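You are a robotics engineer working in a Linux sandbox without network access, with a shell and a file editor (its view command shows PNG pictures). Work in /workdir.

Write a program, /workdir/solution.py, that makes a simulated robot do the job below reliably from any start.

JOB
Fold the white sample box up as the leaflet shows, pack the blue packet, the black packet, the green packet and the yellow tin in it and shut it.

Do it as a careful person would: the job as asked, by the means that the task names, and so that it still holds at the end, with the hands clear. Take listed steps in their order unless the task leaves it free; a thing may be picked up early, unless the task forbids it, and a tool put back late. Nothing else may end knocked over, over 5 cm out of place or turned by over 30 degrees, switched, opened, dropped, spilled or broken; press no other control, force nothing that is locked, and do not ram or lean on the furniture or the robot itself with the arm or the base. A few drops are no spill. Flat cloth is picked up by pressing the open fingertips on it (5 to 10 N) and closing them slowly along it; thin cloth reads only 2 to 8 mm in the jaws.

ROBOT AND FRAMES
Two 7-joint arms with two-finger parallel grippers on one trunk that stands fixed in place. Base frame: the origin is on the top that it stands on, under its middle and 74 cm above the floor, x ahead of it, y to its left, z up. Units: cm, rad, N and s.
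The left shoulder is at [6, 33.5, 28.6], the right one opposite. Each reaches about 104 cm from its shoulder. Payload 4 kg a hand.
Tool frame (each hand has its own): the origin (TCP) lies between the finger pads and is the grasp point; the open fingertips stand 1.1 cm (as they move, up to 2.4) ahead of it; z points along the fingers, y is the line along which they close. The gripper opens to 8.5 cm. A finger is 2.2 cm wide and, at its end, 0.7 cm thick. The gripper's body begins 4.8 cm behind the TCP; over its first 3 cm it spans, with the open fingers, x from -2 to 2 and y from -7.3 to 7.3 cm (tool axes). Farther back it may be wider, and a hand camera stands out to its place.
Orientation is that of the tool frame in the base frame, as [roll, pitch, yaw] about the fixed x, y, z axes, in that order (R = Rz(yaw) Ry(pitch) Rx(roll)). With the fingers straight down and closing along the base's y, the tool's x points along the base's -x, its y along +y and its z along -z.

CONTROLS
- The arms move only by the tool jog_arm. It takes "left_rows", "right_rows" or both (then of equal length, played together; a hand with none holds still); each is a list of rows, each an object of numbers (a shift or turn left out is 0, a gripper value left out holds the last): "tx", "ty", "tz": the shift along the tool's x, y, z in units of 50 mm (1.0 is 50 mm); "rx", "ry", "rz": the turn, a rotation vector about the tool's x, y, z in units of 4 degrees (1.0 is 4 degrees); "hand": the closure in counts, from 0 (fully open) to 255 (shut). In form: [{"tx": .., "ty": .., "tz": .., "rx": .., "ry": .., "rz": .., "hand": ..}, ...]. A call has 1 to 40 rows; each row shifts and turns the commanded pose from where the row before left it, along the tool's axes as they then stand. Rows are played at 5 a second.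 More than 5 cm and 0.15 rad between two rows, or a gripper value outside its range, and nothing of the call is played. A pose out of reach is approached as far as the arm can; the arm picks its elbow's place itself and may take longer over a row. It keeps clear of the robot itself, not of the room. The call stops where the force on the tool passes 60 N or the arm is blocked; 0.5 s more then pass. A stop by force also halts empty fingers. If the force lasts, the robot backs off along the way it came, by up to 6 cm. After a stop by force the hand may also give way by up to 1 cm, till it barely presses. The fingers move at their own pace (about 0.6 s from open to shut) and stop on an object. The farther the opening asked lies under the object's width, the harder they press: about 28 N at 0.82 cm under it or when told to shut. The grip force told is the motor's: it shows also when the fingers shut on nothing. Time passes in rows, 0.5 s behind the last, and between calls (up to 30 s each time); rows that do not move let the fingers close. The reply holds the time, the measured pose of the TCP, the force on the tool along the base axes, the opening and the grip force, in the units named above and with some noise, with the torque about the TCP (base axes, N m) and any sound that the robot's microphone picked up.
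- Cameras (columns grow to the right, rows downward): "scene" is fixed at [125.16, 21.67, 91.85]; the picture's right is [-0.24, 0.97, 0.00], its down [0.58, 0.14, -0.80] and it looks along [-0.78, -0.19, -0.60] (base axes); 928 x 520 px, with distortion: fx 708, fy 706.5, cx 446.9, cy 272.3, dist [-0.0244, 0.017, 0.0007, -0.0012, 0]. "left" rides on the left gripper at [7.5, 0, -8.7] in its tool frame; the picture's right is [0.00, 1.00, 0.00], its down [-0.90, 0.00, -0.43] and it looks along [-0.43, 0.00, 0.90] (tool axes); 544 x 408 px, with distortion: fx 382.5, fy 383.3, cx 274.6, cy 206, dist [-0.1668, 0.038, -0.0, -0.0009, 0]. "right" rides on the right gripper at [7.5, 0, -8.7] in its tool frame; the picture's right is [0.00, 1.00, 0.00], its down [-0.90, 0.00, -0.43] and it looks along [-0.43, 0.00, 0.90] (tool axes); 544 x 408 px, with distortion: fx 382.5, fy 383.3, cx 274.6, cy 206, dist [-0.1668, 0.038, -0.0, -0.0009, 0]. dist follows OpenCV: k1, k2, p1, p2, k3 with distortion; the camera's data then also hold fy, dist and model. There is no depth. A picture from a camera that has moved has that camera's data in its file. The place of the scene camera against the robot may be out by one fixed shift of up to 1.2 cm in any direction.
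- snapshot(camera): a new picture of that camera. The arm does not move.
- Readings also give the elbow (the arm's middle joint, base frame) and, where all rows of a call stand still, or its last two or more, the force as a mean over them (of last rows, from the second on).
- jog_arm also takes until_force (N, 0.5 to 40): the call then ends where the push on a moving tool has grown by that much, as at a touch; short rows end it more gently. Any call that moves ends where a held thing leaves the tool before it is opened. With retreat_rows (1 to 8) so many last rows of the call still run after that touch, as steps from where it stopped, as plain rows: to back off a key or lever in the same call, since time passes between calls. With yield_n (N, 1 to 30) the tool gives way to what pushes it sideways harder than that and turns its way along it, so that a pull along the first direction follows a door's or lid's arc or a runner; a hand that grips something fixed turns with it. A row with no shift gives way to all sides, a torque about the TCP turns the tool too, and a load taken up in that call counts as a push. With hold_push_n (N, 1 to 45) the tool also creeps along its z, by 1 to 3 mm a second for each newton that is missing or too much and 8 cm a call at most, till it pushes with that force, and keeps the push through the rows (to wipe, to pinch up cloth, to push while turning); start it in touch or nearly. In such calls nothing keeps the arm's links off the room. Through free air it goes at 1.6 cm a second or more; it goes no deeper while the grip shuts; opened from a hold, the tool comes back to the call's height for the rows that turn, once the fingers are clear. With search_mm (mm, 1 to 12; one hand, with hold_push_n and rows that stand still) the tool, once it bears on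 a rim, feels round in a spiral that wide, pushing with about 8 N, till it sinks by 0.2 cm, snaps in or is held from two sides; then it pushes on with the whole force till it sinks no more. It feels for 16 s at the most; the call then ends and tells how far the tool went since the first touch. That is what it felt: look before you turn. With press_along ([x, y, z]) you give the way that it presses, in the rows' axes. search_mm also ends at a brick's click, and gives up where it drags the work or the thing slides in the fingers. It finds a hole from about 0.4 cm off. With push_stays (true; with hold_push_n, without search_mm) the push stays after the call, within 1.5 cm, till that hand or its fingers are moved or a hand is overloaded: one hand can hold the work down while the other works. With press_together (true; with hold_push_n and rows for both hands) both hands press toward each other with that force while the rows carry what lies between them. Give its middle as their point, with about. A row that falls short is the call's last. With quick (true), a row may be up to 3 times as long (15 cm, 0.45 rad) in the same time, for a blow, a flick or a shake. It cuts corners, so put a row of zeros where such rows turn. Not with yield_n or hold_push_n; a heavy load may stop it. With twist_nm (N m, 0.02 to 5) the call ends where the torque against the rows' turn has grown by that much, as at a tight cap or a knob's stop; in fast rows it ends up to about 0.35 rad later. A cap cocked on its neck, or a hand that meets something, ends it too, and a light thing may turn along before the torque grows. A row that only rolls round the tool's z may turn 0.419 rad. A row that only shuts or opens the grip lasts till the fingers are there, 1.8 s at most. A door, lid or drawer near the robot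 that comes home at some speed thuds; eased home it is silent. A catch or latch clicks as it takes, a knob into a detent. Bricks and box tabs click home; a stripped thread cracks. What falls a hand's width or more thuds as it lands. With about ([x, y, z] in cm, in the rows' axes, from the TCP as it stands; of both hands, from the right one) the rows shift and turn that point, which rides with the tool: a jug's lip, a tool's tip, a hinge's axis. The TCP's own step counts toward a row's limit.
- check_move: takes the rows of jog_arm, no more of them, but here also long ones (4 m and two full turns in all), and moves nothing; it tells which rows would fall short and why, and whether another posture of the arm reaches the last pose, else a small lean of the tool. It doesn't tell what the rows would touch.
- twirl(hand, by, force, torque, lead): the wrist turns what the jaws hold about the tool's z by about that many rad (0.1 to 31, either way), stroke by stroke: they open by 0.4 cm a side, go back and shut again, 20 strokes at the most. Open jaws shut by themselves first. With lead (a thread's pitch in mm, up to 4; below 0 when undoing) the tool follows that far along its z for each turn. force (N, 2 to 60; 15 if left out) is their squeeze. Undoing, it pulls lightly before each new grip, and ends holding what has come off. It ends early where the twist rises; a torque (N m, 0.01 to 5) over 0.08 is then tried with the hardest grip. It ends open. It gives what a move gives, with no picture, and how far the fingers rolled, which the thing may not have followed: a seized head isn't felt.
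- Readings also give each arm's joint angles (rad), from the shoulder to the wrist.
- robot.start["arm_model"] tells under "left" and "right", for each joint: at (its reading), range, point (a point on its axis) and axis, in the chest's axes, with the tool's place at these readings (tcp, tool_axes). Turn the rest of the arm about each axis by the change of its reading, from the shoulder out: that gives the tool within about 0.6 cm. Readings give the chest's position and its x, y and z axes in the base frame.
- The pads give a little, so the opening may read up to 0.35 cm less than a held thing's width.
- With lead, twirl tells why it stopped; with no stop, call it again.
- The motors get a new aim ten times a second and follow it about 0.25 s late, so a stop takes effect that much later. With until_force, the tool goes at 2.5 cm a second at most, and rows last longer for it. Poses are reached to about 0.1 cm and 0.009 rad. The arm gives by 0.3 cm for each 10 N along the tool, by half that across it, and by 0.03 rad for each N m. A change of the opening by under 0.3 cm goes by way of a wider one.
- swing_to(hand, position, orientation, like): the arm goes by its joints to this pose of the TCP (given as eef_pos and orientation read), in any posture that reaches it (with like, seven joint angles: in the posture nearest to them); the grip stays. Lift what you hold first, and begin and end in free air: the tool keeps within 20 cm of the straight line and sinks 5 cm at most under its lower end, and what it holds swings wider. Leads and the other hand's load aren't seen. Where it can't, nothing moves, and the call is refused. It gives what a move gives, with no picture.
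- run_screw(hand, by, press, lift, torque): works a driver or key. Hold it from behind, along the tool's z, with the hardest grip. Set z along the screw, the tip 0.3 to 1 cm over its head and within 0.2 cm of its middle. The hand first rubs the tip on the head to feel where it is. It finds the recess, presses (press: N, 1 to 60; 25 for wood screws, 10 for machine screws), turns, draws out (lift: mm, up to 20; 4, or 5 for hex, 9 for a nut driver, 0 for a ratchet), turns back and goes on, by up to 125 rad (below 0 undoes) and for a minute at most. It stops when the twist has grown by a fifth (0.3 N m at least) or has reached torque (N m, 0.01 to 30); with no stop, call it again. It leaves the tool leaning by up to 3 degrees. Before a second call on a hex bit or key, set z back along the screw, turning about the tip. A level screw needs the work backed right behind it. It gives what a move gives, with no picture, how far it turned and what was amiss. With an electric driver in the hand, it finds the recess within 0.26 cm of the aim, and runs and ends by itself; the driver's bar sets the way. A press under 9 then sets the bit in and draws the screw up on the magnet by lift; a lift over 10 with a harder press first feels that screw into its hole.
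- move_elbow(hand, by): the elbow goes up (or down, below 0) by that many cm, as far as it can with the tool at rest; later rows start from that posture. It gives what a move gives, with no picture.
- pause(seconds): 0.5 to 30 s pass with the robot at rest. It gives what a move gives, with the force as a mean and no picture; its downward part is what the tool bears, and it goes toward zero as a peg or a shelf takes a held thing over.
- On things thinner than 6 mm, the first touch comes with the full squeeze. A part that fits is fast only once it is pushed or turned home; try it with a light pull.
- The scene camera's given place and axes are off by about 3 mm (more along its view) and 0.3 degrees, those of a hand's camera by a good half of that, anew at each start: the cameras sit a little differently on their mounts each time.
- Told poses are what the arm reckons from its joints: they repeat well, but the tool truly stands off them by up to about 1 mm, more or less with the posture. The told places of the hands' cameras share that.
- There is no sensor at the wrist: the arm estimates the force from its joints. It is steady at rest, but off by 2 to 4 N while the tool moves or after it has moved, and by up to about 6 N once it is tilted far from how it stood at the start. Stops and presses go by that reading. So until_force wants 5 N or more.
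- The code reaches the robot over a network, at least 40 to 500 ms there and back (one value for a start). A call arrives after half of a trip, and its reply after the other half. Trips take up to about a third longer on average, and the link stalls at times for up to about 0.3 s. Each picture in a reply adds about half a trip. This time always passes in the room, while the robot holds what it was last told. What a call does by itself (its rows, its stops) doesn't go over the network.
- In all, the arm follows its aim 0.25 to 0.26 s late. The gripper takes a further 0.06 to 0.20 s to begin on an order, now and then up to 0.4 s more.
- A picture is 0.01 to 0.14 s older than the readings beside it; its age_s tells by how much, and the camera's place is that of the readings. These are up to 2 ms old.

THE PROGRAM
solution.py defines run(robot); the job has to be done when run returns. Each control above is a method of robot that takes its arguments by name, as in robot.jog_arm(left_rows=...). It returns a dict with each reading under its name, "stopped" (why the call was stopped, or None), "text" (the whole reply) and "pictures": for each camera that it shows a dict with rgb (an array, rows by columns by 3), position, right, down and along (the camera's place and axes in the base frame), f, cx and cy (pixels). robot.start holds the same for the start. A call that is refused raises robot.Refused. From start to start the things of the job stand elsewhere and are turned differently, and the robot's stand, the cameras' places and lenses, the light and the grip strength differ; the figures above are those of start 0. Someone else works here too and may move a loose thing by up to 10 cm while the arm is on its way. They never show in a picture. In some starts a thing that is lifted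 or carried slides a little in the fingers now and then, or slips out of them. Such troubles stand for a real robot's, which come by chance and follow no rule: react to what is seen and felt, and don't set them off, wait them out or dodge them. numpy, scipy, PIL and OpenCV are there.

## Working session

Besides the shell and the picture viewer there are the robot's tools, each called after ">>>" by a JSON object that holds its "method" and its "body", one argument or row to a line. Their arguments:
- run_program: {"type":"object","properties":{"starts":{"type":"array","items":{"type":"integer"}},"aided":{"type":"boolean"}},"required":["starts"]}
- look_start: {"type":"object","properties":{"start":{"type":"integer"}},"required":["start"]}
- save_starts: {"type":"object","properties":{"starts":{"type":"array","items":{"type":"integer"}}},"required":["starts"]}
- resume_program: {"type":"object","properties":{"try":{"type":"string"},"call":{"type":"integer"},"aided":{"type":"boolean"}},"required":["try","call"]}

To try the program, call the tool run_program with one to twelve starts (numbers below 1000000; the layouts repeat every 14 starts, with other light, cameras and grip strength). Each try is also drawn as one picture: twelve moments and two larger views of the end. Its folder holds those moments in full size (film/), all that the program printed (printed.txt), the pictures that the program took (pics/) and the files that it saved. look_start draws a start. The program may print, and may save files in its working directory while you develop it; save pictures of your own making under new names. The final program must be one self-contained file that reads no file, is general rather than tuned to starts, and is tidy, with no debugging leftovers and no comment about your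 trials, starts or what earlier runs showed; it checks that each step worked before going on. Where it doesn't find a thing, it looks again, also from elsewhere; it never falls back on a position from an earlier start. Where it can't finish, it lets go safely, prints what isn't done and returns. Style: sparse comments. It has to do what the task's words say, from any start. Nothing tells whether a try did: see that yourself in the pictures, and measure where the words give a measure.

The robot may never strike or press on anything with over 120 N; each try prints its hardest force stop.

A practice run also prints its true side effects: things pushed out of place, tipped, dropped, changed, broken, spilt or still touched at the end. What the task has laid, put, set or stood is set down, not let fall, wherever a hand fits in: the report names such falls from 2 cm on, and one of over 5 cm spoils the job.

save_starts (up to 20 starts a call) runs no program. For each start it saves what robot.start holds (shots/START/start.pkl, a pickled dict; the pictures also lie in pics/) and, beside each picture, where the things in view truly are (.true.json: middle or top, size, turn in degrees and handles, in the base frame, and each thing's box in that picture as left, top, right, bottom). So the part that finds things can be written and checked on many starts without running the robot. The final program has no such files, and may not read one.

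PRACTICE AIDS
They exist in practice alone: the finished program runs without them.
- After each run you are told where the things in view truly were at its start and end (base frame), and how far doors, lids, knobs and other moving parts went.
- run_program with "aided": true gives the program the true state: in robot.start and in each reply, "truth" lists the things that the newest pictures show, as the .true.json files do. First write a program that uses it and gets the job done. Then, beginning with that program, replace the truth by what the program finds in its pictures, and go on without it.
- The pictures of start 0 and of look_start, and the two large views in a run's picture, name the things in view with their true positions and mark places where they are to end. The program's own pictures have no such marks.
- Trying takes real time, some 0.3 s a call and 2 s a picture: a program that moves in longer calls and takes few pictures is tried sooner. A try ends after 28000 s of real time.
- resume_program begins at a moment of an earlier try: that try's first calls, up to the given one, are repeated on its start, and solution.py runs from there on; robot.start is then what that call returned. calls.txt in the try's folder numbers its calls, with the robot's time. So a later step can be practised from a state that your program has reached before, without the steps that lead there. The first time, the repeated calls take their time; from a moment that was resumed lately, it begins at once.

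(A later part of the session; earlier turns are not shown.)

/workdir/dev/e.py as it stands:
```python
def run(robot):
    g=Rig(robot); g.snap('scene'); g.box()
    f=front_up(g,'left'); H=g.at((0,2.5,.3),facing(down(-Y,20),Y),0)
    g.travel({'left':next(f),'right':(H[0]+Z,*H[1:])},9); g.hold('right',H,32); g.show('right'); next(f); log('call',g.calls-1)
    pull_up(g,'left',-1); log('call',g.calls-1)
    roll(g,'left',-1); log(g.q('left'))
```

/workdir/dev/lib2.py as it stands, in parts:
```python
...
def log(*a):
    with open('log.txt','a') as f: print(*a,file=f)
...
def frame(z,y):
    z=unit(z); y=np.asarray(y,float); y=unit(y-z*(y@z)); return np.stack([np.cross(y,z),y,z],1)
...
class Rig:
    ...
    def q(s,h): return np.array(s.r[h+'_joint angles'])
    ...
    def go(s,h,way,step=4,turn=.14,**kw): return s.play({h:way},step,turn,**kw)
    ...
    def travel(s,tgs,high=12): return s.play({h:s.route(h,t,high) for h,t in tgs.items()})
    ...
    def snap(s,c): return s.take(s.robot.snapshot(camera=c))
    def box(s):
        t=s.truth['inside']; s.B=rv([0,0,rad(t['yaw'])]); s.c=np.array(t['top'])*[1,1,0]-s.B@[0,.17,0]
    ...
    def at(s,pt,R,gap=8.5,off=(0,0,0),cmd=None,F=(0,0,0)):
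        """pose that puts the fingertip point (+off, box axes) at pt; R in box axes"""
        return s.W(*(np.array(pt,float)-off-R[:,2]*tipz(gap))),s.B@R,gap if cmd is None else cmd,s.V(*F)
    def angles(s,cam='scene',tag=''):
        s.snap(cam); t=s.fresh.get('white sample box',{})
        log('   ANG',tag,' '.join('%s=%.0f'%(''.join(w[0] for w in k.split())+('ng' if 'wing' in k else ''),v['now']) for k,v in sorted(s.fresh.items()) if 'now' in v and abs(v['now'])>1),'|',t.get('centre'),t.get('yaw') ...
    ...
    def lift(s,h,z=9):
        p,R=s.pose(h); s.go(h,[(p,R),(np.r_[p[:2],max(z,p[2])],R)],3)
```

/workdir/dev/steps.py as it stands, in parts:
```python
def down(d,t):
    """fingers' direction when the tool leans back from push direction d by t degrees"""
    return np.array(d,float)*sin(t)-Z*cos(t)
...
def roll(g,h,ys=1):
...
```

View /workdir/runs/016_start7/film.png

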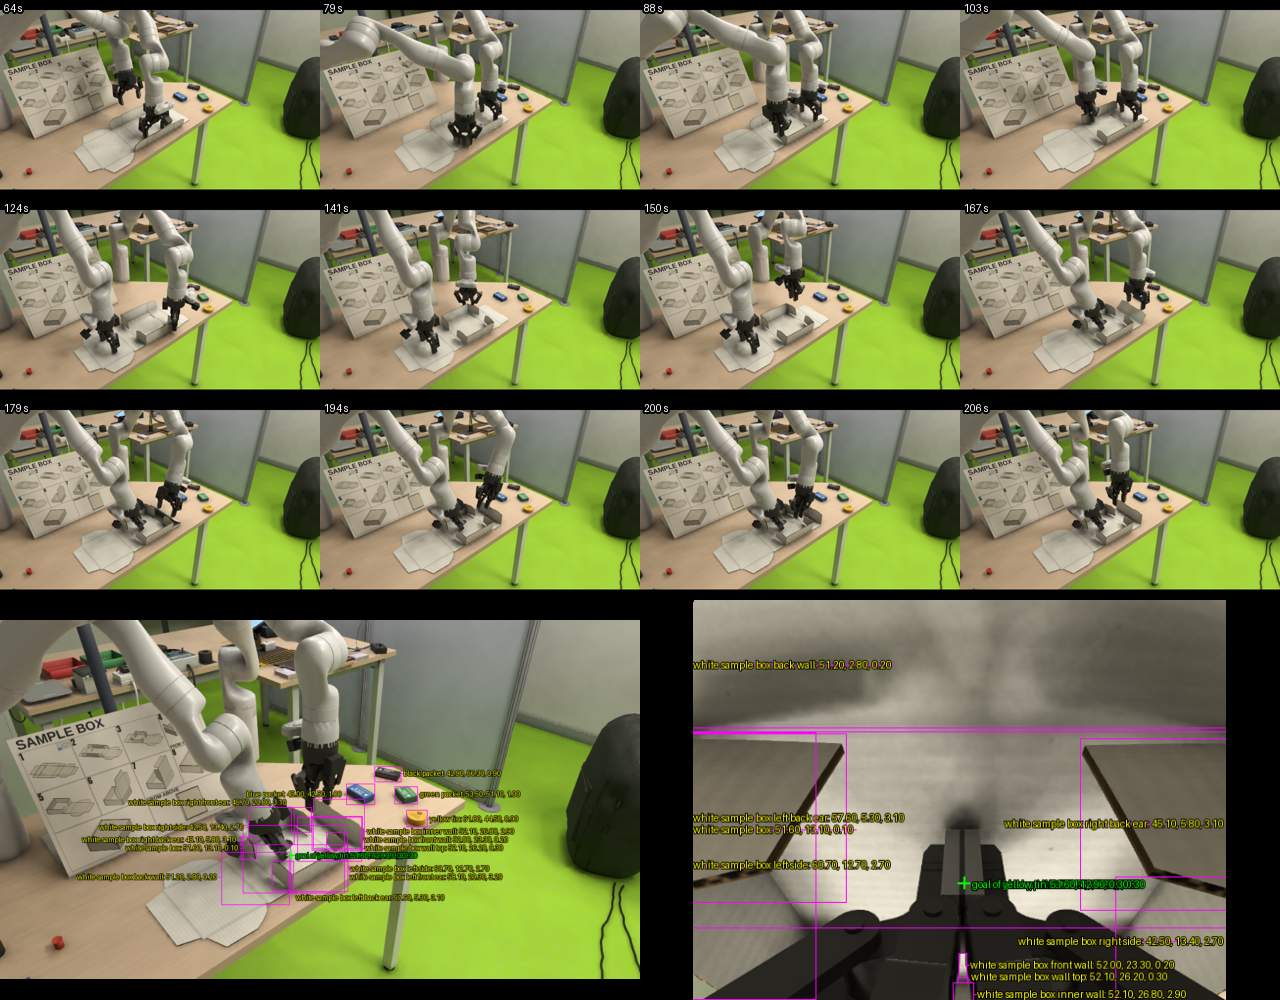

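```bash
cd /workdir/dev; cat lib2.py; echo -------; cat steps.py; echo -------; cat e.py; cat last.sh
```

```text
import numpy as np, cv2, time, pickle, json, glob
from scipy.spatial.transform import Rotation as Rot
np.set_printoptions(precision=2,suppress=True,linewidth=160)
X,Y,Z=np.eye(3)
rad=np.radians
sin=lambda a:np.sin(rad(a)); cos=lambda a:np.cos(rad(a))
fl=lambda v:[float(x) for x in v]
def log(*a):
    with open('log.txt','a') as f: print(*a,file=f)
def unit(v):
    v=np.asarray(v,float); return v/np.linalg.norm(v)
def frame(z,y):
    z=unit(z); y=np.asarray(y,float); y=unit(y-z*(y@z)); return np.stack([np.cross(y,z),y,z],1)
def facing(z,x):
    return frame(z,np.cross(z,x))
def rv(v): return cv2.Rodrigues(np.asarray(v,float))[0]
def logm(R): return Rot.from_matrix(R).as_rotvec()
def tipz(gap): return np.sqrt(5.7**2-(gap/2-.55)**2)-3.29
def cnt(gap): return float(np.clip(255*(1-gap/8.5),0,255))
class Kin:
    def __init__(s,start,h):
        m=start['arm_model'][h]; C=np.array(start['chest axes']).T; o=np.array(start['chest position'])
        s.at=np.array(m['at']); s.lim=np.array(m['range']); s.pt=np.array(m['point'])@C.T+o
        s.ax=np.array([unit(a) for a in m['axis']])@C.T; s.tcp=C@m['tcp']+o
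        s.R0=Rot.from_matrix(C@np.array(m['tool_axes']).T).as_matrix()
    def fk(s,q):
        R=np.eye(3); t=np.zeros(3); P=[];A=[]
        for i in range(7):
            P.append(R@s.pt[i]+t); A.append(R@s.ax[i])
            Q=rv(s.ax[i]*(q[i]-s.at[i])); t=t+R@(s.pt[i]-Q@s.pt[i]); R=R@Q
        return R@s.tcp+t,R@s.R0,np.array(P),np.array(A)
    def ik(s,p,R,q,n=8):
        q=np.array(q,float)
        for k in range(n):
            a,Q,P,A=s.fk(q); e=np.r_[(p-a)/30,logm(R@Q.T)]
            J=np.vstack([np.cross(A,a-P).T/30,A.T]); d=J.T@np.linalg.solve(J@J.T+1e-3*np.eye(6),e)
            q=q+d*min(1,.5/(np.abs(d).max()+1e-9))
        return q
class Rig:
    def __init__(s,robot):
        s.robot=robot; s.truth={}; s.r=None; s.calls=0; s.take(robot.start)
        if s.r is None: s.take(robot.pause(seconds=.5))
        if not s.truth: s.snap('scene')
        s.cmd={h:s.pose(h) for h in('left','right')}
        st=robot.start if 'arm_model' in robot.start else pickle.load(open('/workdir/shots/7/start.pkl','rb'))
        s.kin={h:Kin(st,h) for h in('left','right')}; s.box()
    def take(s,r):
        s.calls+=1
        s.r=r if 'left_eef_pos' in r else s.r
        if r.get('truth') and r.get('pictures'): s.fresh={t['name'].replace('white sample box ',''):t for t in r['truth']}; s.truth.update(s.fresh)
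        s.extra=[l for l in r['text'].split('\n') if not l.startswith(('left_','right_','clock','chest','left joints allow','right joints allow','taken'))]
        if s.extra and s.calls>1: log('   >>',' | '.join(s.extra).split('; the commanded')[0])
        return r
    def pose(s,h):
        return np.array(s.r[h+'_eef_pos'],float),Rot.from_euler('xyz',s.r[h+'_orientation']).as_matrix()
    def q(s,h): return np.array(s.r[h+'_joint angles'])
    def force(s,h): return np.array(s.r.get(h+'_mean force',s.r[h+'_force']))
    def sync(s,h): s.cmd[h]=s.pose(h)
    def play(s,ways,step=4,turn=.14,**kw):
        """ways: {hand:[(p,R,gap)]} in the base frame"""
        ways={h:[(w[0]+s.give(h)@w[3],*w[1:3]) if len(w)>3 else w for w in way] for h,way in ways.items()}
        rows={h:[] for h in ways}; cur={h:s.cmd[h] for h in ways}
        for k in range(max(map(len,ways.values()))):
            tg={h:w[min(k,len(w)-1)] for h,w in ways.items()}; n=1
            for h,w in tg.items():
                n=max(n,int(np.ceil(max(np.linalg.norm(w[0]-cur[h][0])/step,np.linalg.norm(logm(cur[h][1].T@w[1]))/turn))))
            for h,w in tg.items():
                p,R=cur[h]; v=logm(R.T@w[1])/n; d=(w[0]-p)/n
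                for i in range(n):
                    row=dict(zip(('tx','ty','tz','rx','ry','rz'),fl(R.T@d/5)+fl(v/rad(4))))
                    if len(w)>2 and w[2] is not None: row['hand']=cnt(w[2])
                    rows[h].append(row); R=R@rv(v)
                cur[h]=w[:2]
        for i in range(0,len(rows[h]),40):
            r=s.take(s.robot.jog_arm(**{h+'_rows':x[i:i+40] for h,x in rows.items()},**kw))
            if r['stopped']:
                for h in ways: s.sync(h)
                if 'left the tool' in r['stopped'] and all(len(w)<=2 for w in ways.values()): return s.play({h:w[-1:] for h,w in ways.items()},step,turn,**kw)
                return r
        for h in ways:
            s.cmd[h]=cur[h]
            if np.linalg.norm(cur[h][0]-s.pose(h)[0])>3: log('   SHORT',h,cur[h][0]-s.pose(h)[0]); s.sync(h)
        return r
    def go(s,h,way,step=4,turn=.14,**kw): return s.play({h:way},step,turn,**kw)
    def route(s,h,tg,high):
        p0,R0=s.cmd[h]; p1,R1=tg[:2]; best=None
        sw=np.cross(R0[:,2],R1[:,2]); sw=sw*np.arccos(np.clip(R0[:,2]@R1[:,2],-1,1))/(np.linalg.norm(sw)+1e-9)
        tw=logm((rv(sw)@R0).T@R1)[2]
        a=np.r_[p0[:2],max(p0[2],high)]; b=np.r_[p1[:2],max(p1[2],high)]
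        for t in(tw,tw-2*np.pi*np.sign(tw)):
            way=[(a+(b-a)*u,rv(sw*u)@R0@rv(Z*t*u)) for u in np.linspace(0,1,5)]; q=s.q(h)
            for w in way: q=s.kin[h].ik(*w,q)
            if best is None or abs(q[6])<best[0]: best=abs(q[6]),way
        if best[0]>3: log('   j7',best[0])
        g=tg[2] if len(tg)>2 else None
        return best[1][:1]+[(*w,g) for w in best[1][1:]]+[tg]
    def travel(s,tgs,high=12): return s.play({h:s.route(h,t,high) for h,t in tgs.items()})
    def wait(s,t): return s.take(s.robot.pause(seconds=t))
    def snap(s,c): return s.take(s.robot.snapshot(camera=c))
    def box(s):
        t=s.truth['inside']; s.B=rv([0,0,rad(t['yaw'])]); s.c=np.array(t['top'])*[1,1,0]-s.B@[0,.17,0]
    def W(s,*p): return s.c+s.B@np.array(p,float)
    def V(s,*p): return s.B@np.array(p,float)
    def give(s,h):
        a,Q,P,A=s.kin[h].fk(s.q(h)); J=np.cross(A,a-P).T
        return J/np.array([900]*4+[420]*3)@J.T/100
    def at(s,pt,R,gap=8.5,off=(0,0,0),cmd=None,F=(0,0,0)):
        """pose that puts the fingertip point (+off, box axes) at pt; R in box axes"""
        return s.W(*(np.array(pt,float)-off-R[:,2]*tipz(gap))),s.B@R,gap if cmd is None else cmd,s.V(*F)
    def angles(s,cam='scene',tag=''):
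        s.snap(cam); t=s.fresh.get('white sample box',{})
        log('   ANG',tag,' '.join('%s=%.0f'%(''.join(w[0] for w in k.split())+('ng' if 'wing' in k else ''),v['now']) for k,v in sorted(s.fresh.items()) if 'now' in v and abs(v['now'])>1),'|',t.get('centre'),t.get('yaw'),t.get('tilt'))
    def show(s,h,tag=''):
        p,R=s.pose(h); log(tag,h[0],'t',s.r['clock'],'p',s.B.T@(p-s.c),'err',s.B.T@(s.cmd[h][0]-p),'F',np.round(s.B.T@s.force(h)),'gap',s.r[h+'_finger_gap'])
    def hold(s,h,tg,F=30):
        s.go(h,[(tg[0]+.5*Z,*tg[1:3])]); s.go(h,[tg[:3],(*tg[:3],-F*Z)],.4)
    def lift(s,h,z=9):
        p,R=s.pose(h); s.go(h,[(p,R),(np.r_[p[:2],max(z,p[2])],R)],3)
-------
def down(d,t):
    """fingers' direction when the tool leans back from push direction d by t degrees"""
    return np.array(d,float)*sin(t)-Z*cos(t)
def fold(g,h,o,out,L,end,dwell,N=11,xs=1):
    o=np.array(o,float)
    def P(u,z,t=0,F=(0,0,0)):
        R=facing(down(-out,t),out*xs); return g.at(o+u*out+z*Z,R,off=-1.1*xs*R[:,0],F=F)
    rad_=lambda a:out*cos(a)+Z*sin(a); tan_=lambda a:Z*cos(a)-out*sin(a)
    arc=lambda a,r:(r*cos(a)+.15*sin(a),.15+r*sin(a)-.15*cos(a))
    def show(tag): g.show(h,tag); g.angles()
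    yield P(L+.8,1)
    g.go(h,[P(L+.7,0,0,-2*Z),P(L,0,0,-2*Z),P(L,0,0,-N*out-2*Z)],.4); show('pre')
    g.go(h,[P(*arc(a,L),0,-N*rad_(a)+3*tan_(a)) for a in(4,15,30)],.35); show('up')
    g.go(h,[P(*arc(12,L)),P(L+.5,.6),P(L+.5,0)],.6); show('rest')
    c=lambda a:(L*cos(a),L*(sin(a)-sin(8)))
    g.go(h,[P(L,0,0,-8*out)]+[P(*c(a),0,-8*rad_(a)+3*tan_(a)) for a in(25,42)],.45); show('40')
    g.go(h,[P(L*cos(60),.6*L,8,-4*out),P(*arc(90,.7*L),12,-5*out)],.6); show('90')
    g.go(h,[P(*arc(a,.72*L),12,7*tan_(a)) for a in np.linspace(110,end,4)],.6); g.wait(dwell); show('over')
    g.go(h,[P(*arc(120,.75*L),12),P(*arc(90,.8*L),12),P(2,.9*L,12),P(2.5,8,12)],1.2); show('done')
    yield
def sides(g,hands):
    for sg in(-1,1):
        w,h=hands[sg],hands[-sg]
        f=fold(g,w,(sg*8.65,0,0),sg*X,5.1,138,6); H=g.at((-sg*5,0,.3),facing(-Z,-sg*X))
        g.travel({w:next(f),h:(H[0]+Z,*H[1:])},8); g.hold(h,H,32); g.show(h,'hold'); next(f); g.lift(h); g.box()
def ear(g,h,sx,sy,gap=2.6,v1=-3.3):
    def P(a,xs,z=1.3,u=.55,v=-.6):
        e=sy*Y*cos(a)-sx*X*sin(a); d=-sy*Y*sin(a)-sx*X*cos(a); R=facing(-Z,-d*xs)
        return g.at(np.array([sx*(8.65+u+1.1*cos(a)+.35*sin(a)),sy*(7.33+v),z])+e*(gap+.7)/2,R,gap)
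    def j7(xs):
        q=g.kin[h].ik(*P(45,xs)[:2],g.q(h),15); return abs((q[6]+np.pi)%(2*np.pi)-np.pi)
    xs=min((1,-1),key=j7)
    g.travel({h:P(0,xs,7,3)},7)
    g.go(h,[P(0,xs,u=3),P(0,xs,u=1.5)],2)
    g.go(h,[P(a,xs) for a in np.linspace(0,45,4)],.6,.1); g.angles(tag='45')
    g.go(h,[P(a,xs) for a in np.linspace(60,90,3)],.6,.1); g.angles(tag='90')
    g.go(h,[P(90,xs,v=v1)],.6); g.wait(1.5); g.show(h); g.angles(tag='over')
    g.go(h,[P(90,xs,v=0),P(90,xs,v=2.5),P(90,xs,7,v=2.8)],1.2); g.angles(tag='rest')
def front_up(g,h):
    out=-Y; o=np.array([0,-7.66,0]); L=5.53; N=11; m=5.44
    def P(u,z,t=0,F=(0,0,0)):
        R=facing(down(-out,t),out); return g.at(o+u*out+z*Z,R,off=-1.1*R[:,0],F=F)
    rad_=lambda a:out*cos(a)+Z*sin(a); tan_=lambda a:Z*cos(a)-out*sin(a)
    arc=lambda a,r:(m+r*cos(a)+.15*sin(a),.15+r*sin(a)-.15*cos(a))
    def show(tag): g.show(h,tag); g.angles()
    yield P(m+L+.8,1)
    g.go(h,[P(m+L+.7,0,0,-2*Z),P(m+L,0,0,-2*Z),P(m+L,0,0,-N*out-2*Z)],.4); show('pre')
    g.go(h,[P(*arc(a,L),0,-N*rad_(a)+2*tan_(a)) for a in(4,15,28,42,52)],.35); show('52')
    g.go(h,[P(*arc(25,L)),P(m+L+.5,1.5),P(m+L+1,5)],1); show('rest')
    yield
def pull_up(g,h,ys=1):
    out=-Y; o=np.array([0,-7.66,0])
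    def P(u,z,t,gap,k=1,cmd=None):
        R=frame(down(-out,t),out*ys)
        return g.at(o+u*out+z*Z,R,gap,off=k*R[:,1]*ys*gap/2,cmd=cmd)
    def show(tag): g.show(h,tag); g.angles()
    g.travel({h:P(11.8,4,25,4.5)},8)
    g.go(h,[P(11.6,.45,25,4.5)],1.5)
    g.go(h,[P(10.3,.5,25,4.5),P(8.6,1.7,25,4.5)],.5); show('ramp')
    def Q(a,t,gap=0,cmd=None): return P(5.12*cos(a)+.25+2.45*sin(t),.15+5.12*sin(a)+2.45*cos(t),t,gap,0,cmd)
    g.go(h,[Q(0,25)]*4,.5); show('pinch')
    g.go(h,[Q(a,25-a*.33) for a in(15,30,45)],.6); show('45')
    g.go(h,[Q(a,25-a*.33) for a in(60,75,92)],.6); g.wait(2); show('90')
    g.go(h,[Q(75,10),Q(55,25)],.8); g.go(h,[Q(55,25,0,4.3)]*3); g.go(h,[P(9,13,22,4.3,0)],2); show('free')
def roll(g,h,ys=1):
    out=-Y; o=np.array([0,-7.66,0])
    def P(u,z,t,gap=None,cmd=None):
        gap=gap or (.15-u)/cos(t); R=frame(down(-out,t),out*ys)
        return g.at(o+u*out+z*Z,R,gap,off=-R[:,1]*ys*gap/2,cmd=cmd)
    def show(tag): g.show(h,tag); g.angles()
    g.travel({h:P(8.5,7.3,22,4.3)},12)
    for w in(P(5,8,22,4.3),P(2.5,8.7,22,4.3),P(0,8.8,22,4.3),P(-2,8.1,22,4.3),P(-3.2,6.7,22,4.3),P(-3.6,5.7,22),P(-3.2,3.7,22),P(-2,2.5,12),P(-1.2,2.3,3)):
        g.go(h,[w],.6); show('roll')
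    g.go(h,[P(-.8,2.3,0,cmd=0)]*4,.6); show('pinch'); g.snap(h)
    g.go(h,[P(-.8,2.3,0,cmd=4)]*3,.6); g.lift(h,12); show('end')
-------
def run(robot):
    g=Rig(robot); g.snap('scene'); g.box()
    f=front_up(g,'left'); H=g.at((0,2.5,.3),facing(down(-Y,20),Y),0)
    g.travel({'left':next(f),'right':(H[0]+Z,*H[1:])},9); g.hold('right',H,32); g.show('right'); next(f); log('call',g.calls-1)
    pull_up(g,'left',-1); log('call',g.calls-1)
    roll(g,'left',-1); log(g.q('left'))
cd /workdir/runs; date; n=$(ls -d */ | tail -1 | cut -c1-3); for d in ${n}_*/; do echo "== $d"; cat $d/log.txt | cut -c1-${1:-220}; done
```

>>> {"method": "resume_program", "body": {
  "try": "runs/016_start7",
  "call": 92,
  "aided": true
}}

```text
start 7: the program ran to its end; ended at 215 s after 51 calls; force stops 0; side effects: kit box is still touched; picture: runs/017_start7/film.png
truly, at the start (base frame, cm): white sample box middle [52.2, 13.5, 0.2], turned 177.0 degrees; blue packet middle [45.0, 42.5, 1.0], turned 176.0 degrees; white sample box inside top [52.2, 13.3, 0.3], turned 177.0 degrees; black packet middle [42.9, 56.3, 0.9], turned 22.0 degrees; green packet middle [53.5, 51.1, 1.0], turned 156.0 degrees; yellow tin middle [61.8, 44.5, 0.9], turned -1.0 degrees; white sample box right back ear middle [40.5, 3.9, 0.2], turned to 0.0 degrees (shut 90.0, open 0.0); leaflet middle [16.5, -5.2, 13.3], turned 90.0 degrees; white sample box right lid wing middle [41.1, -6.2, 0.2], turned to 0.0 degrees (shut 90.0, open 0.0); white sample box right side middle [41.0, 14.0, 0.2], turned to -0.0 degrees (shut 90.0, open 0.0); white sample box back wall middle [51.7, 3.3, 0.2], turned to -0.0 degrees (shut 90.0, open 0.0); white sample box lid middle [51.2, -6.4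, 0.2], turned to -0.0 degrees (shut 90.0, open 0.0); white sample box inner wall middle [53.0, 29.4, 0.2], turned to -0.0 degrees (shut 90.0, open 0.0); white sample box right front ear middle [41.5, 24.3, 0.2], turned to -0.0 degrees (shut 90.0, open 0.0); white sample box wall top middle [52.9, 26.6, 0.2], turned to -0.0 degrees (shut 90.0, open 0.0); white sample box lid flap middle [50.8, -15.6, 0.2], turned to 0.0 degrees (shut 90.0, open 0.0)
truly, at the end (base frame, cm): white sample box middle [51.6, 13.3, 0.1], turned 178.0 degrees; blue packet middle [45.0, 42.5, 1.0], turned 176.0 degrees; white sample box inside top [51.6, 13.1, 0.3], turned 178.0 degrees; black packet middle [42.9, 56.3, 0.9], turned 22.0 degrees; green packet middle [53.5, 51.1, 1.0], turned 156.0 degrees; yellow tin middle [61.8, 44.5, 0.9], turned -1.0 degrees; white sample box inner wall middle [51.9, 22.2, 6.3], turned to 66.0 degrees (shut 90.0, open 0.0); white sample box back wall middle [51.2, 3.1, 0.2], turned to 0.2 degrees (shut 90.0, open 0.0); white sample box right back ear middle [45.0, 6.0, 3.1], turned to 86.1 degrees (shut 90.0, open 0.0); white sample box left back ear middle [57.5, 5.5, 3.1], turned to 85.9 degrees (shut 90.0, open 0.0); white sample box wall top middle [52.0, 24.2, 4.5], turned to 26.2 degrees (shut 90.0, open 0.0); white sample box right side middle [42.5, 13.6, 2.7], turned to 80.8 degrees (shut 90.0, open 0.0); white sample box left side middle [60.6, 12.9, 2.7], turned to 80.3 degrees (shut 90.0, open 0.0); white sample box front wall middle [51.9, 22.5, 2.2], turned to 51.5 degrees (shut 90.0, open 0.0); white sample box left front ear middle [58.1, 20.5, 3.2], turned to 86.9 degrees (shut 90.0, open 0.0); white sample box right front ear middle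 [45.7, 21.0, 3.1], turned to 86.4 degrees (shut 90.0, open 0.0)
truly, parts that move: white sample box right back ear turns from 90 (shut) to 0 (open) degrees: 0 at the start, -0.9 to 154.6 on the way, 86.1 at the end; white sample box right lid wing turns from 90 (shut) to 0 (open) degrees: 0 at the start, 0 to 0.1 on the way, 0.1 at the end; white sample box right side turns from 90 (shut) to 0 (open) degrees: -0 at the start, -0 to 89.8 on the way, 80.8 at the end; white sample box back wall turns from 90 (shut) to 0 (open) degrees: -0 at the start, -0.4 to 0.2 on the way, 0.2 at the end; white sample box lid turns from 90 (shut) to 0 (open) degrees: -0 at the start, -0.2 to 0.3 on the way, -0.2 at the end; white sample box inner wall turns from 90 (shut) to 0 (open) degrees: -0 at the start, -0 to 122.8 on the way, 66 at the end; white sample box right front ear turns from 90 (shut) to 0 (open) degrees: -0 at the start, -0.9 to 155 on the way, 86.4 at the end; white sample box wall top turns from 90 (shut) to 0 (open) degrees: -0 at the start, -0 to 55.4 on the way, 26.2 at the end
```

```bash
sh /workdir/dev/last.sh 170
```

```text
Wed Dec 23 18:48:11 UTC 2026
== 017_start7/
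 r t 161.1 p [0.06 3.41 2.86] err [ 0.73  0.77 -2.04] F [-4. -4. 23.] gap 0.0
pre l t 163.1 p [  0.11 -19.6    1.08] err [-0.02  0.55 -0.1 ] F [ 2. -7. -1.] gap 8.51
   ANG  lbe=86 lfe=87 ls=80 rbe=86 rfe=86 rs=81 | [51.6, 13.4, 0.1] 178.0 0
52 l t 167.0 p [  0.09 -17.64   5.47] err [ 0.12  0.44 -0.21] F [ 0. -7.  3.] gap 8.51
   ANG  iw=16 lbe=86 lfe=87 ls=80 rbe=86 rfe=86 rs=81 wt=34 | [51.6, 13.3, 0.1] 178.0 0
rest l t 169.6 p [ -0.07 -20.72   6.19] err [ 0.07 -0.01 -0.14] F [-1.  2.  0.] gap 8.51
   ANG  iw=3 lbe=86 lfe=87 ls=80 rbe=86 rfe=86 rs=81 wt=13 | [51.6, 13.3, 0.1] 178.0 0
call 11
ramp l t 176.6 p [ -0.11 -15.27   4.69] err [ 0.11  0.14 -0.09] F [-1. -2. -0.] gap 4.61
   ANG  fw=5 iw=7 lbe=86 lfe=87 ls=80 rbe=86 rfe=86 rs=81 wt=21 | [51.6, 13.3, 0.1] 178.0 0
pinch l t 178.5 p [ -0.12 -14.97   4.66] err [ 0.12 -0.1  -0.13] F [-4.  1.  2.] gap 0.32
   ANG  fw=2 iw=24 lbe=86 lfe=87 ls=80 rbe=86 rfe=86 rs=81 wt=37 | [51.6, 13.3, 0.1] 178.0 0
45 l t 181.1 p [ -0.05 -12.37   8.39] err [ 0.05 -0.01  0.14] F [-0.  1. -4.] gap 0.32
   ANG  fw=41 iw=14 lbe=86 lfe=87 ls=80 rbe=86 rfe=86 rs=81 wt=24 | [51.6, 13.3, 0.1] 178.0 0
90 l t 186.4 p [-0.06 -7.43 10.24] err [ 0.06  0.15 -0.16] F [ 4. -3. -0.] gap 0.32
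   ANG  fw=84 iw=3 lbe=86 lfe=88 ls=80 rbe=86 rfe=88 rs=81 wt=10 | [51.6, 13.3, 0.1] 178.0 0
free l t 192.4 p [  0.01 -17.51  15.08] err [-0.01  0.03 -0.06] F [-0. -1. -1.] gap 4.29
   ANG  fw=44 iw=6 lbe=86 lfe=87 ls=80 rbe=86 rfe=86 rs=81 wt=12 | [51.6, 13.3, 0.1] 178.0 0
call 26
roll l t 196.2 p [ -0.07 -15.53   9.46] err [ 0.07  0.06 -0.24] F [ 0. -1.  3.] gap 4.32
   ANG  fw=43 iw=15 lbe=86 lfe=87 ls=80 rbe=86 rfe=86 rs=81 wt=25 | [51.6, 13.3, 0.1] 178.0 0
roll l t 198.0 p [ -0.1  -13.02  10.13] err [ 0.1   0.05 -0.21] F [-2. -0.  3.] gap 4.32
   ANG  fw=55 iw=17 lbe=86 lfe=87 ls=80 rbe=86 rfe=86 rs=81 wt=29 | [51.6, 13.3, 0.1] 178.0 0
roll l t 199.7 p [ -0.05 -10.51  10.09] err [ 0.05  0.04 -0.07] F [-1.  1. -1.] gap 4.29
   ANG  fw=76 iw=14 lbe=86 lfe=87 ls=80 rbe=86 rfe=86 rs=81 wt=24 | [51.6, 13.3, 0.1] 178.0 0
roll l t 201.3 p [-0.09 -8.52  9.45] err [ 0.09  0.05 -0.13] F [-3. -0.  2.] gap 4.29
   ANG  fw=89 iw=15 lbe=86 lfe=91 ls=80 rbe=86 rfe=91 rs=80 wt=26 | [51.6, 13.3, 0.1] 178.0 0
roll l t 202.8 p [-0.08 -7.29  8.09] err [ 0.08  0.02 -0.17] F [ 0. -1.  3.] gap 4.32
   ANG  fw=92 iw=22 lbe=86 lfe=102 ls=80 rbe=86 rfe=102 rs=80 wt=43 | [51.6, 13.3, 0.1] 178.0 0
roll l t 204.0 p [-0.08 -6.81  7.42] err [ 0.08  0.04 -0.42] F [ 2. -1.  9.] gap 4.16
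   ANG  fw=92 iw=39 lbe=86 lfe=101 ls=80 rbe=86 rfe=102 rs=80 wt=41 | [51.6, 13.3, 0.1] 178.0 0
roll l t 205.6 p [-0.13 -7.01  6.59] err [ 0.13  0.02 -1.46] F [ 2. -2. 28.] gap 4.06
   ANG  fw=92 iw=77 lbe=86 lfe=97 ls=81 rbe=86 rfe=98 rs=81 wt=23 | [51.6, 13.3, 0.1] 178.0 0
roll l t 206.8 p [-0.16 -6.91  5.63] err [ 0.16 -0.32 -1.03] F [ 2.  2. 21.] gap 2.53
   ANG  fw=89 iw=104 lbe=86 lfe=89 ls=84 rbe=86 rfe=89 rs=85 wt=36 | [51.6, 13.3, 0.1] 178.0 0
roll l t 208.0 p [-0.21 -6.66  5.53] err [ 0.21 -0.6  -0.86] F [ 1.  8. 15.] gap 2.18
   ANG  fw=89 iw=110 lbe=86 lfe=90 ls=86 rbe=86 rfe=90 rs=86 wt=41 | [51.6, 13.3, 0.1] 178.0 0
pinch l t 210.2 p [-0.21 -7.02  5.03] err [ 0.21 -0.31 -0.32] F [-0.  6. 10.] gap 1.02
   ANG  fw=91 iw=123 lbe=86 lfe=90 ls=87 rbe=86 rfe=90 rs=87 wt=54 | [51.6, 13.3, 0.1] 178.0 0
end l t 214.7 p [-0.31 -7.05 11.98] err [0.1  0.01 0.02] F [ 1. -1.  0.] gap 4.03
   ANG  fw=52 iw=66 lbe=86 lfe=87 ls=80 rbe=86 rfe=86 rs=81 wt=26 | [51.6, 13.3, 0.1] 178.0 0
[ 0.23  0.6  -0.04  1.68  0.04  0.85 -0.26]
```

View /workdir/runs/017_start7/film.png

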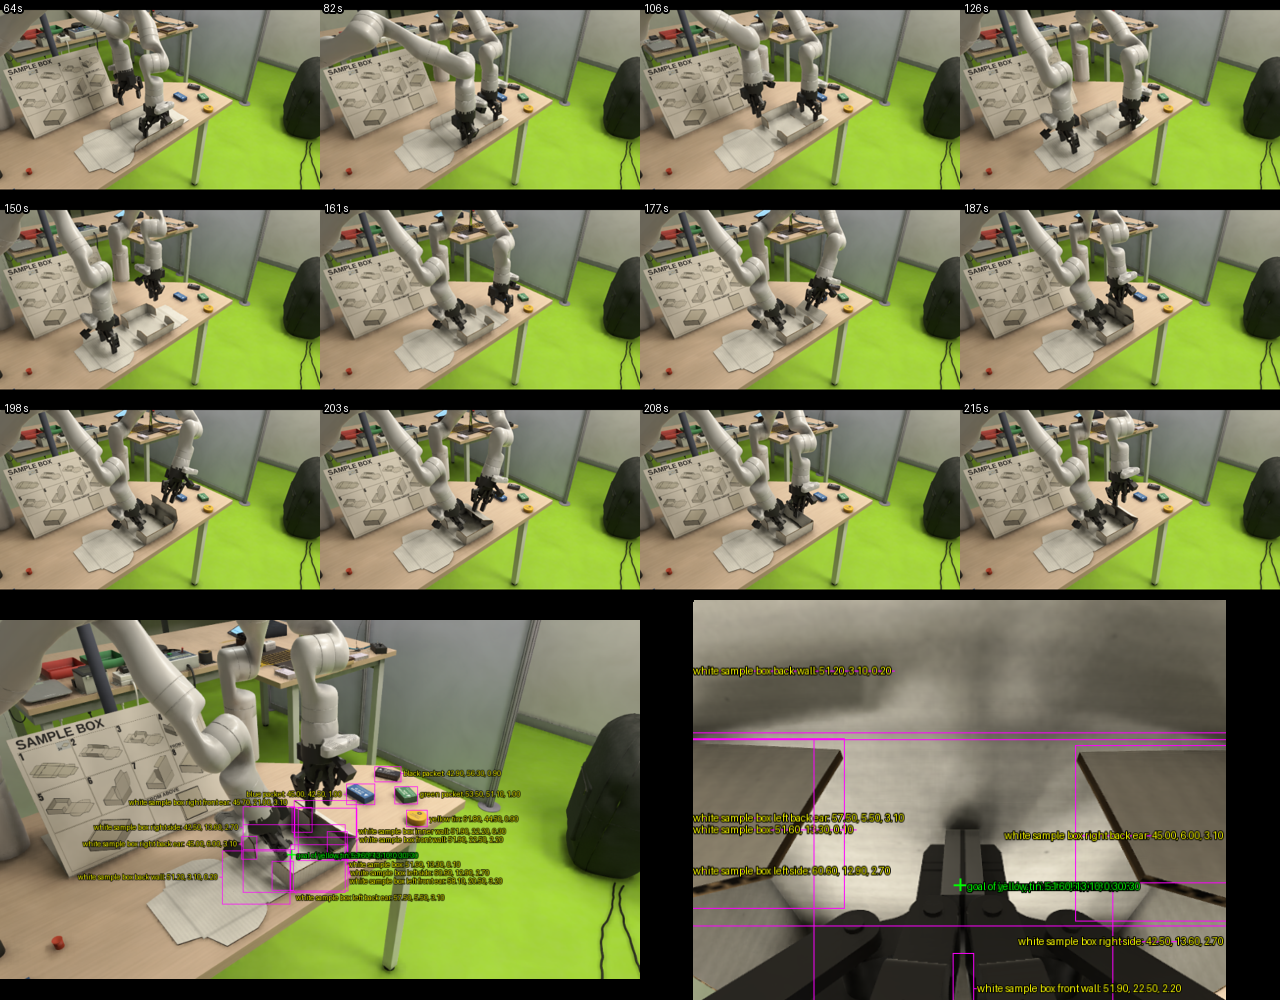

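```bash
cd /workdir/dev; python3 - <<'E'
s=open('steps.py').read()
i=s.index("def roll(")
s=s[:i]+'''def roll(g,h,ys=1):
    out=-Y; o=np.array([0,-7.66,0])
    def P(u,z,t,gap=None,cmd=None,F=(0,0,0)):
        gap=gap or (.15-u)/cos(t); R=frame(down(-out,t),out*ys)
        return g.at(o+u*out+z*Z,R,gap,off=-R[:,1]*ys*gap/2,cmd=cmd,F=F)
    def show(tag): g.show(h,tag); g.angles()
    g.travel({h:P(8.5,7.3,22,4.3)},12)
    g.go(h,[P(5,8,22,4.3),P(2.5,8.7,22,4.3),P(0,8.8,22,4.3),P(-2,8.1,22,4.3),P(-3.2,6.7,22,4.3),P(-3.6,5.7,22)],.6)
    for w in(P(-3.4,4.6,22),P(-2.6,3.6,12),P(-1.6,3.2,3)):
        g.go(h,[w],.4); show('roll')
    g.go(h,[P(-.8,3.2,0,cmd=0)]*4,.6); show('pinch')
    for z in (2.6,2.1,1.6,1.1):
        g.go(h,[P(-.8,z,0,cmd=0)],.2); show('press')
    g.go(h,[P(-.8,2.1,0,cmd=1.6)]*3,.6); show('open')
    g.go(h,[P(-.8,2.3,0,cmd=4)]*3,.6); g.lift(h,12); show('end')
'''
open('steps.py','w').write(s)
open('e.py','w').write('''def run(robot):
    g=Rig(robot); g.snap('scene'); g.box()
    roll(g,'left',-1); log(g.q('left'))
''')
E
cat lib2.py steps.py e.py > ../solution.py; sed -n '115,121p' ../runs/017_start7/calls.txt | cut -c1-150
```

```text
115 188.9 s jog_arm
116 190.9 s jog_arm
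117 192.4 s jog_arm
118 192.6 s snapshot
119 194.4 s jog_arm
120 196.2 s jog_arm
121 196.3 s snapshot
```

>>> {"method": "resume_program", "body": {
  "try": "runs/017_start7",
  "call": 118,
  "aided": true
}}

```text
start 7: the program ran to its end; ended at 217 s after 24 calls; force stops 0; side effects: kit box is still touched; picture: runs/018_start7/film.png
truly, at the start (base frame, cm): white sample box middle [52.2, 13.5, 0.2], turned 177.0 degrees; blue packet middle [45.0, 42.5, 1.0], turned 176.0 degrees; white sample box inside top [52.2, 13.3, 0.3], turned 177.0 degrees; black packet middle [42.9, 56.3, 0.9], turned 22.0 degrees; green packet middle [53.5, 51.1, 1.0], turned 156.0 degrees; yellow tin middle [61.8, 44.5, 0.9], turned -1.0 degrees; white sample box right back ear middle [40.5, 3.9, 0.2], turned to 0.0 degrees (shut 90.0, open 0.0); leaflet middle [16.5, -5.2, 13.3], turned 90.0 degrees; white sample box right lid wing middle [41.1, -6.2, 0.2], turned to 0.0 degrees (shut 90.0, open 0.0); white sample box right side middle [41.0, 14.0, 0.2], turned to -0.0 degrees (shut 90.0, open 0.0); white sample box back wall middle [51.7, 3.3, 0.2], turned to -0.0 degrees (shut 90.0, open 0.0); white sample box lid middle [51.2, -6.4, 0.2], turned to -0.0 degrees (shut 90.0, open 0.0); white sample box inner wall middle [53.0, 29.4, 0.2], turned to -0.0 degrees (shut 90.0, open 0.0); white sample box right front ear middle [41.5, 24.3, 0.2], turned to -0.0 degrees (shut 90.0, open 0.0); white sample box wall top middle [52.9, 26.6, 0.2], turned to -0.0 degrees (shut 90.0, open 0.0); white sample box lid flap middle [50.8, -15.6, 0.2], turned to 0.0 degrees (shut 90.0, open 0.0)
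truly, at the end (base frame, cm): white sample box middle [51.6, 13.3, 0.1], turned 178.0 degrees; blue packet middle [45.0, 42.5, 1.0], turned 176.0 degrees; white sample box inside top [51.6, 13.1, 0.3], turned 178.0 degrees; black packet middle [42.9, 56.3, 0.9], turned 22.0 degrees; green packet middle [53.5, 51.1, 1.0], turned 156.0 degrees; yellow tin middle [61.8, 44.5, 0.9], turned -1.0 degrees; white sample box inner wall middle [51.9, 21.9, 6.0], turned to 69.1 degrees (shut 90.0, open 0.0); white sample box back wall middle [51.2, 3.0, 0.2], turned to 0.2 degrees (shut 90.0, open 0.0); white sample box right back ear middle [45.0, 6.0, 3.1], turned to 86.1 degrees (shut 90.0, open 0.0); white sample box left back ear middle [57.5, 5.5, 3.1], turned to 85.9 degrees (shut 90.0, open 0.0); white sample box wall top middle [52.0, 24.1, 4.5], turned to 31.5 degrees (shut 90.0, open 0.0); white sample box right side middle [42.5, 13.6, 2.7], turned to 80.8 degrees (shut 90.0, open 0.0); white sample box left side middle [60.7, 12.9, 2.7], turned to 80.3 degrees (shut 90.0, open 0.0); white sample box front wall middle [52.0, 22.5, 2.2], turned to 51.5 degrees (shut 90.0, open 0.0); white sample box right front ear middle [45.7, 21.0, 3.1], turned to 86.4 degrees (shut 90.0, open 0.0); white sample box left front ear middle [58.1, 20.5, 3.2], turned to 86.9 degrees (shut 90.0, open 0.0)
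truly, parts that move: white sample box right back ear turns from 90 (shut) to 0 (open) degrees: 0 at the start, 0 to 86.2 on the way, 86.1 at the end; white sample box right lid wing turns from 90 (shut) to 0 (open) degrees: 0 at the start, 0 to 0.1 on the way, 0.1 at the end; white sample box right side turns from 90 (shut) to 0 (open) degrees: -0 at the start, -0 to 87.8 on the way, 80.8 at the end; white sample box back wall turns from 90 (shut) to 0 (open) degrees: -0 at the start, -0.4 to 0.2 on the way, 0.2 at the end; white sample box lid turns from 90 (shut) to 0 (open) degrees: -0 at the start, -0 to 0.3 on the way, 0.3 at the end; white sample box inner wall turns from 90 (shut) to 0 (open) degrees: -0 at the start, -0 to 122.9 on the way, 69.1 at the end; white sample box right front ear turns from 90 (shut) to 0 (open) degrees: -0 at the start, -0 to 104.8 on the way, 86.4 at the end; white sample box wall top turns from 90 (shut) to 0 (open) degrees: -0 at the start, -0 to 60.5 on the way, 31.5 at the end
```

```bash
sh /workdir/dev/last.sh 170
```

```text
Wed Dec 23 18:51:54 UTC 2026
== 018_start7/
roll l t 201.6 p [-0.06 -6.78  6.87] err [ 0.06 -0.1  -0.91] F [ 2. -1. 20.] gap 4.13
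   ANG  fw=92 iw=60 lbe=86 lfe=102 ls=81 rbe=86 rfe=103 rs=81 wt=33 | [51.6, 13.3, 0.1] 178.0 0
roll l t 203.1 p [-0.1  -6.66  7.19] err [ 0.1  -0.26 -1.59] F [ 9. -1. 33.] gap 3.23
   ANG  fw=92 iw=79 lbe=86 lfe=99 ls=81 rbe=86 rfe=100 rs=82 wt=22 | [51.6, 13.3, 0.1] 178.0 0
roll l t 204.4 p [-0.12 -6.99  5.93] err [ 0.12 -0.07 -0.38] F [ 0. -1.  8.] gap 2.11
   ANG  fw=89 iw=105 lbe=86 lfe=90 ls=86 rbe=86 rfe=90 rs=86 wt=41 | [51.6, 13.3, 0.1] 178.0 0
pinch l t 206.0 p [-0.12 -7.07  5.87] err [ 0.12 -0.27 -0.26] F [-3.  3.  5.] gap 1.66
   ANG  fw=89 iw=114 lbe=86 lfe=90 ls=86 rbe=86 rfe=90 rs=86 wt=43 | [51.6, 13.3, 0.1] 178.0 0
press l t 207.8 p [-0.13 -7.31  5.57] err [ 0.13 -0.03 -0.56] F [ 1. -1. 13.] gap 1.02
   ANG  fw=90 iw=123 lbe=86 lfe=90 ls=87 rbe=86 rfe=90 rs=87 wt=52 | [51.6, 13.3, 0.1] 178.0 0
press l t 209.2 p [-0.14 -7.39  5.5 ] err [ 0.14  0.05 -0.99] F [ 4. -3. 21.] gap 0.93
   ANG  fw=90 iw=121 lbe=86 lfe=90 ls=88 rbe=86 rfe=90 rs=88 wt=58 | [51.6, 13.3, 0.1] 178.0 0
press l t 210.6 p [-0.24 -7.38  5.04] err [ 0.24  0.05 -1.03] F [ 2. -4. 23.] gap 0.93
   ANG  fw=90 iw=119 lbe=86 lfe=90 ls=88 rbe=86 rfe=90 rs=88 wt=60 | [51.6, 13.3, 0.1] 178.0 0
press l t 211.9 p [-0.34 -7.37  4.59] err [ 0.34  0.03 -1.08] F [ 1. -4. 22.] gap 0.93
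   ANG  fw=90 iw=119 lbe=86 lfe=90 ls=88 rbe=86 rfe=90 rs=88 wt=60 | [51.6, 13.3, 0.1] 178.0 0
open l t 213.5 p [ 0.03 -7.08  4.36] err [-0.03 -0.25  0.15] F [ 1.  3. -0.] gap 1.66
   ANG  fw=90 iw=116 lbe=86 lfe=90 ls=88 rbe=86 rfe=90 rs=88 wt=51 | [51.6, 13.3, 0.1] 178.0 0
end l t 216.4 p [-0.06 -7.27 11.96] err [0.06 0.   0.04] F [-1. -0.  0.] gap 4.0
   ANG  fw=52 iw=69 lbe=86 lfe=87 ls=80 rbe=86 rfe=86 rs=81 wt=32 | [51.6, 13.3, 0.1] 178.0 0
[ 0.22  0.6  -0.06  1.68  0.05  0.86 -0.27]
```

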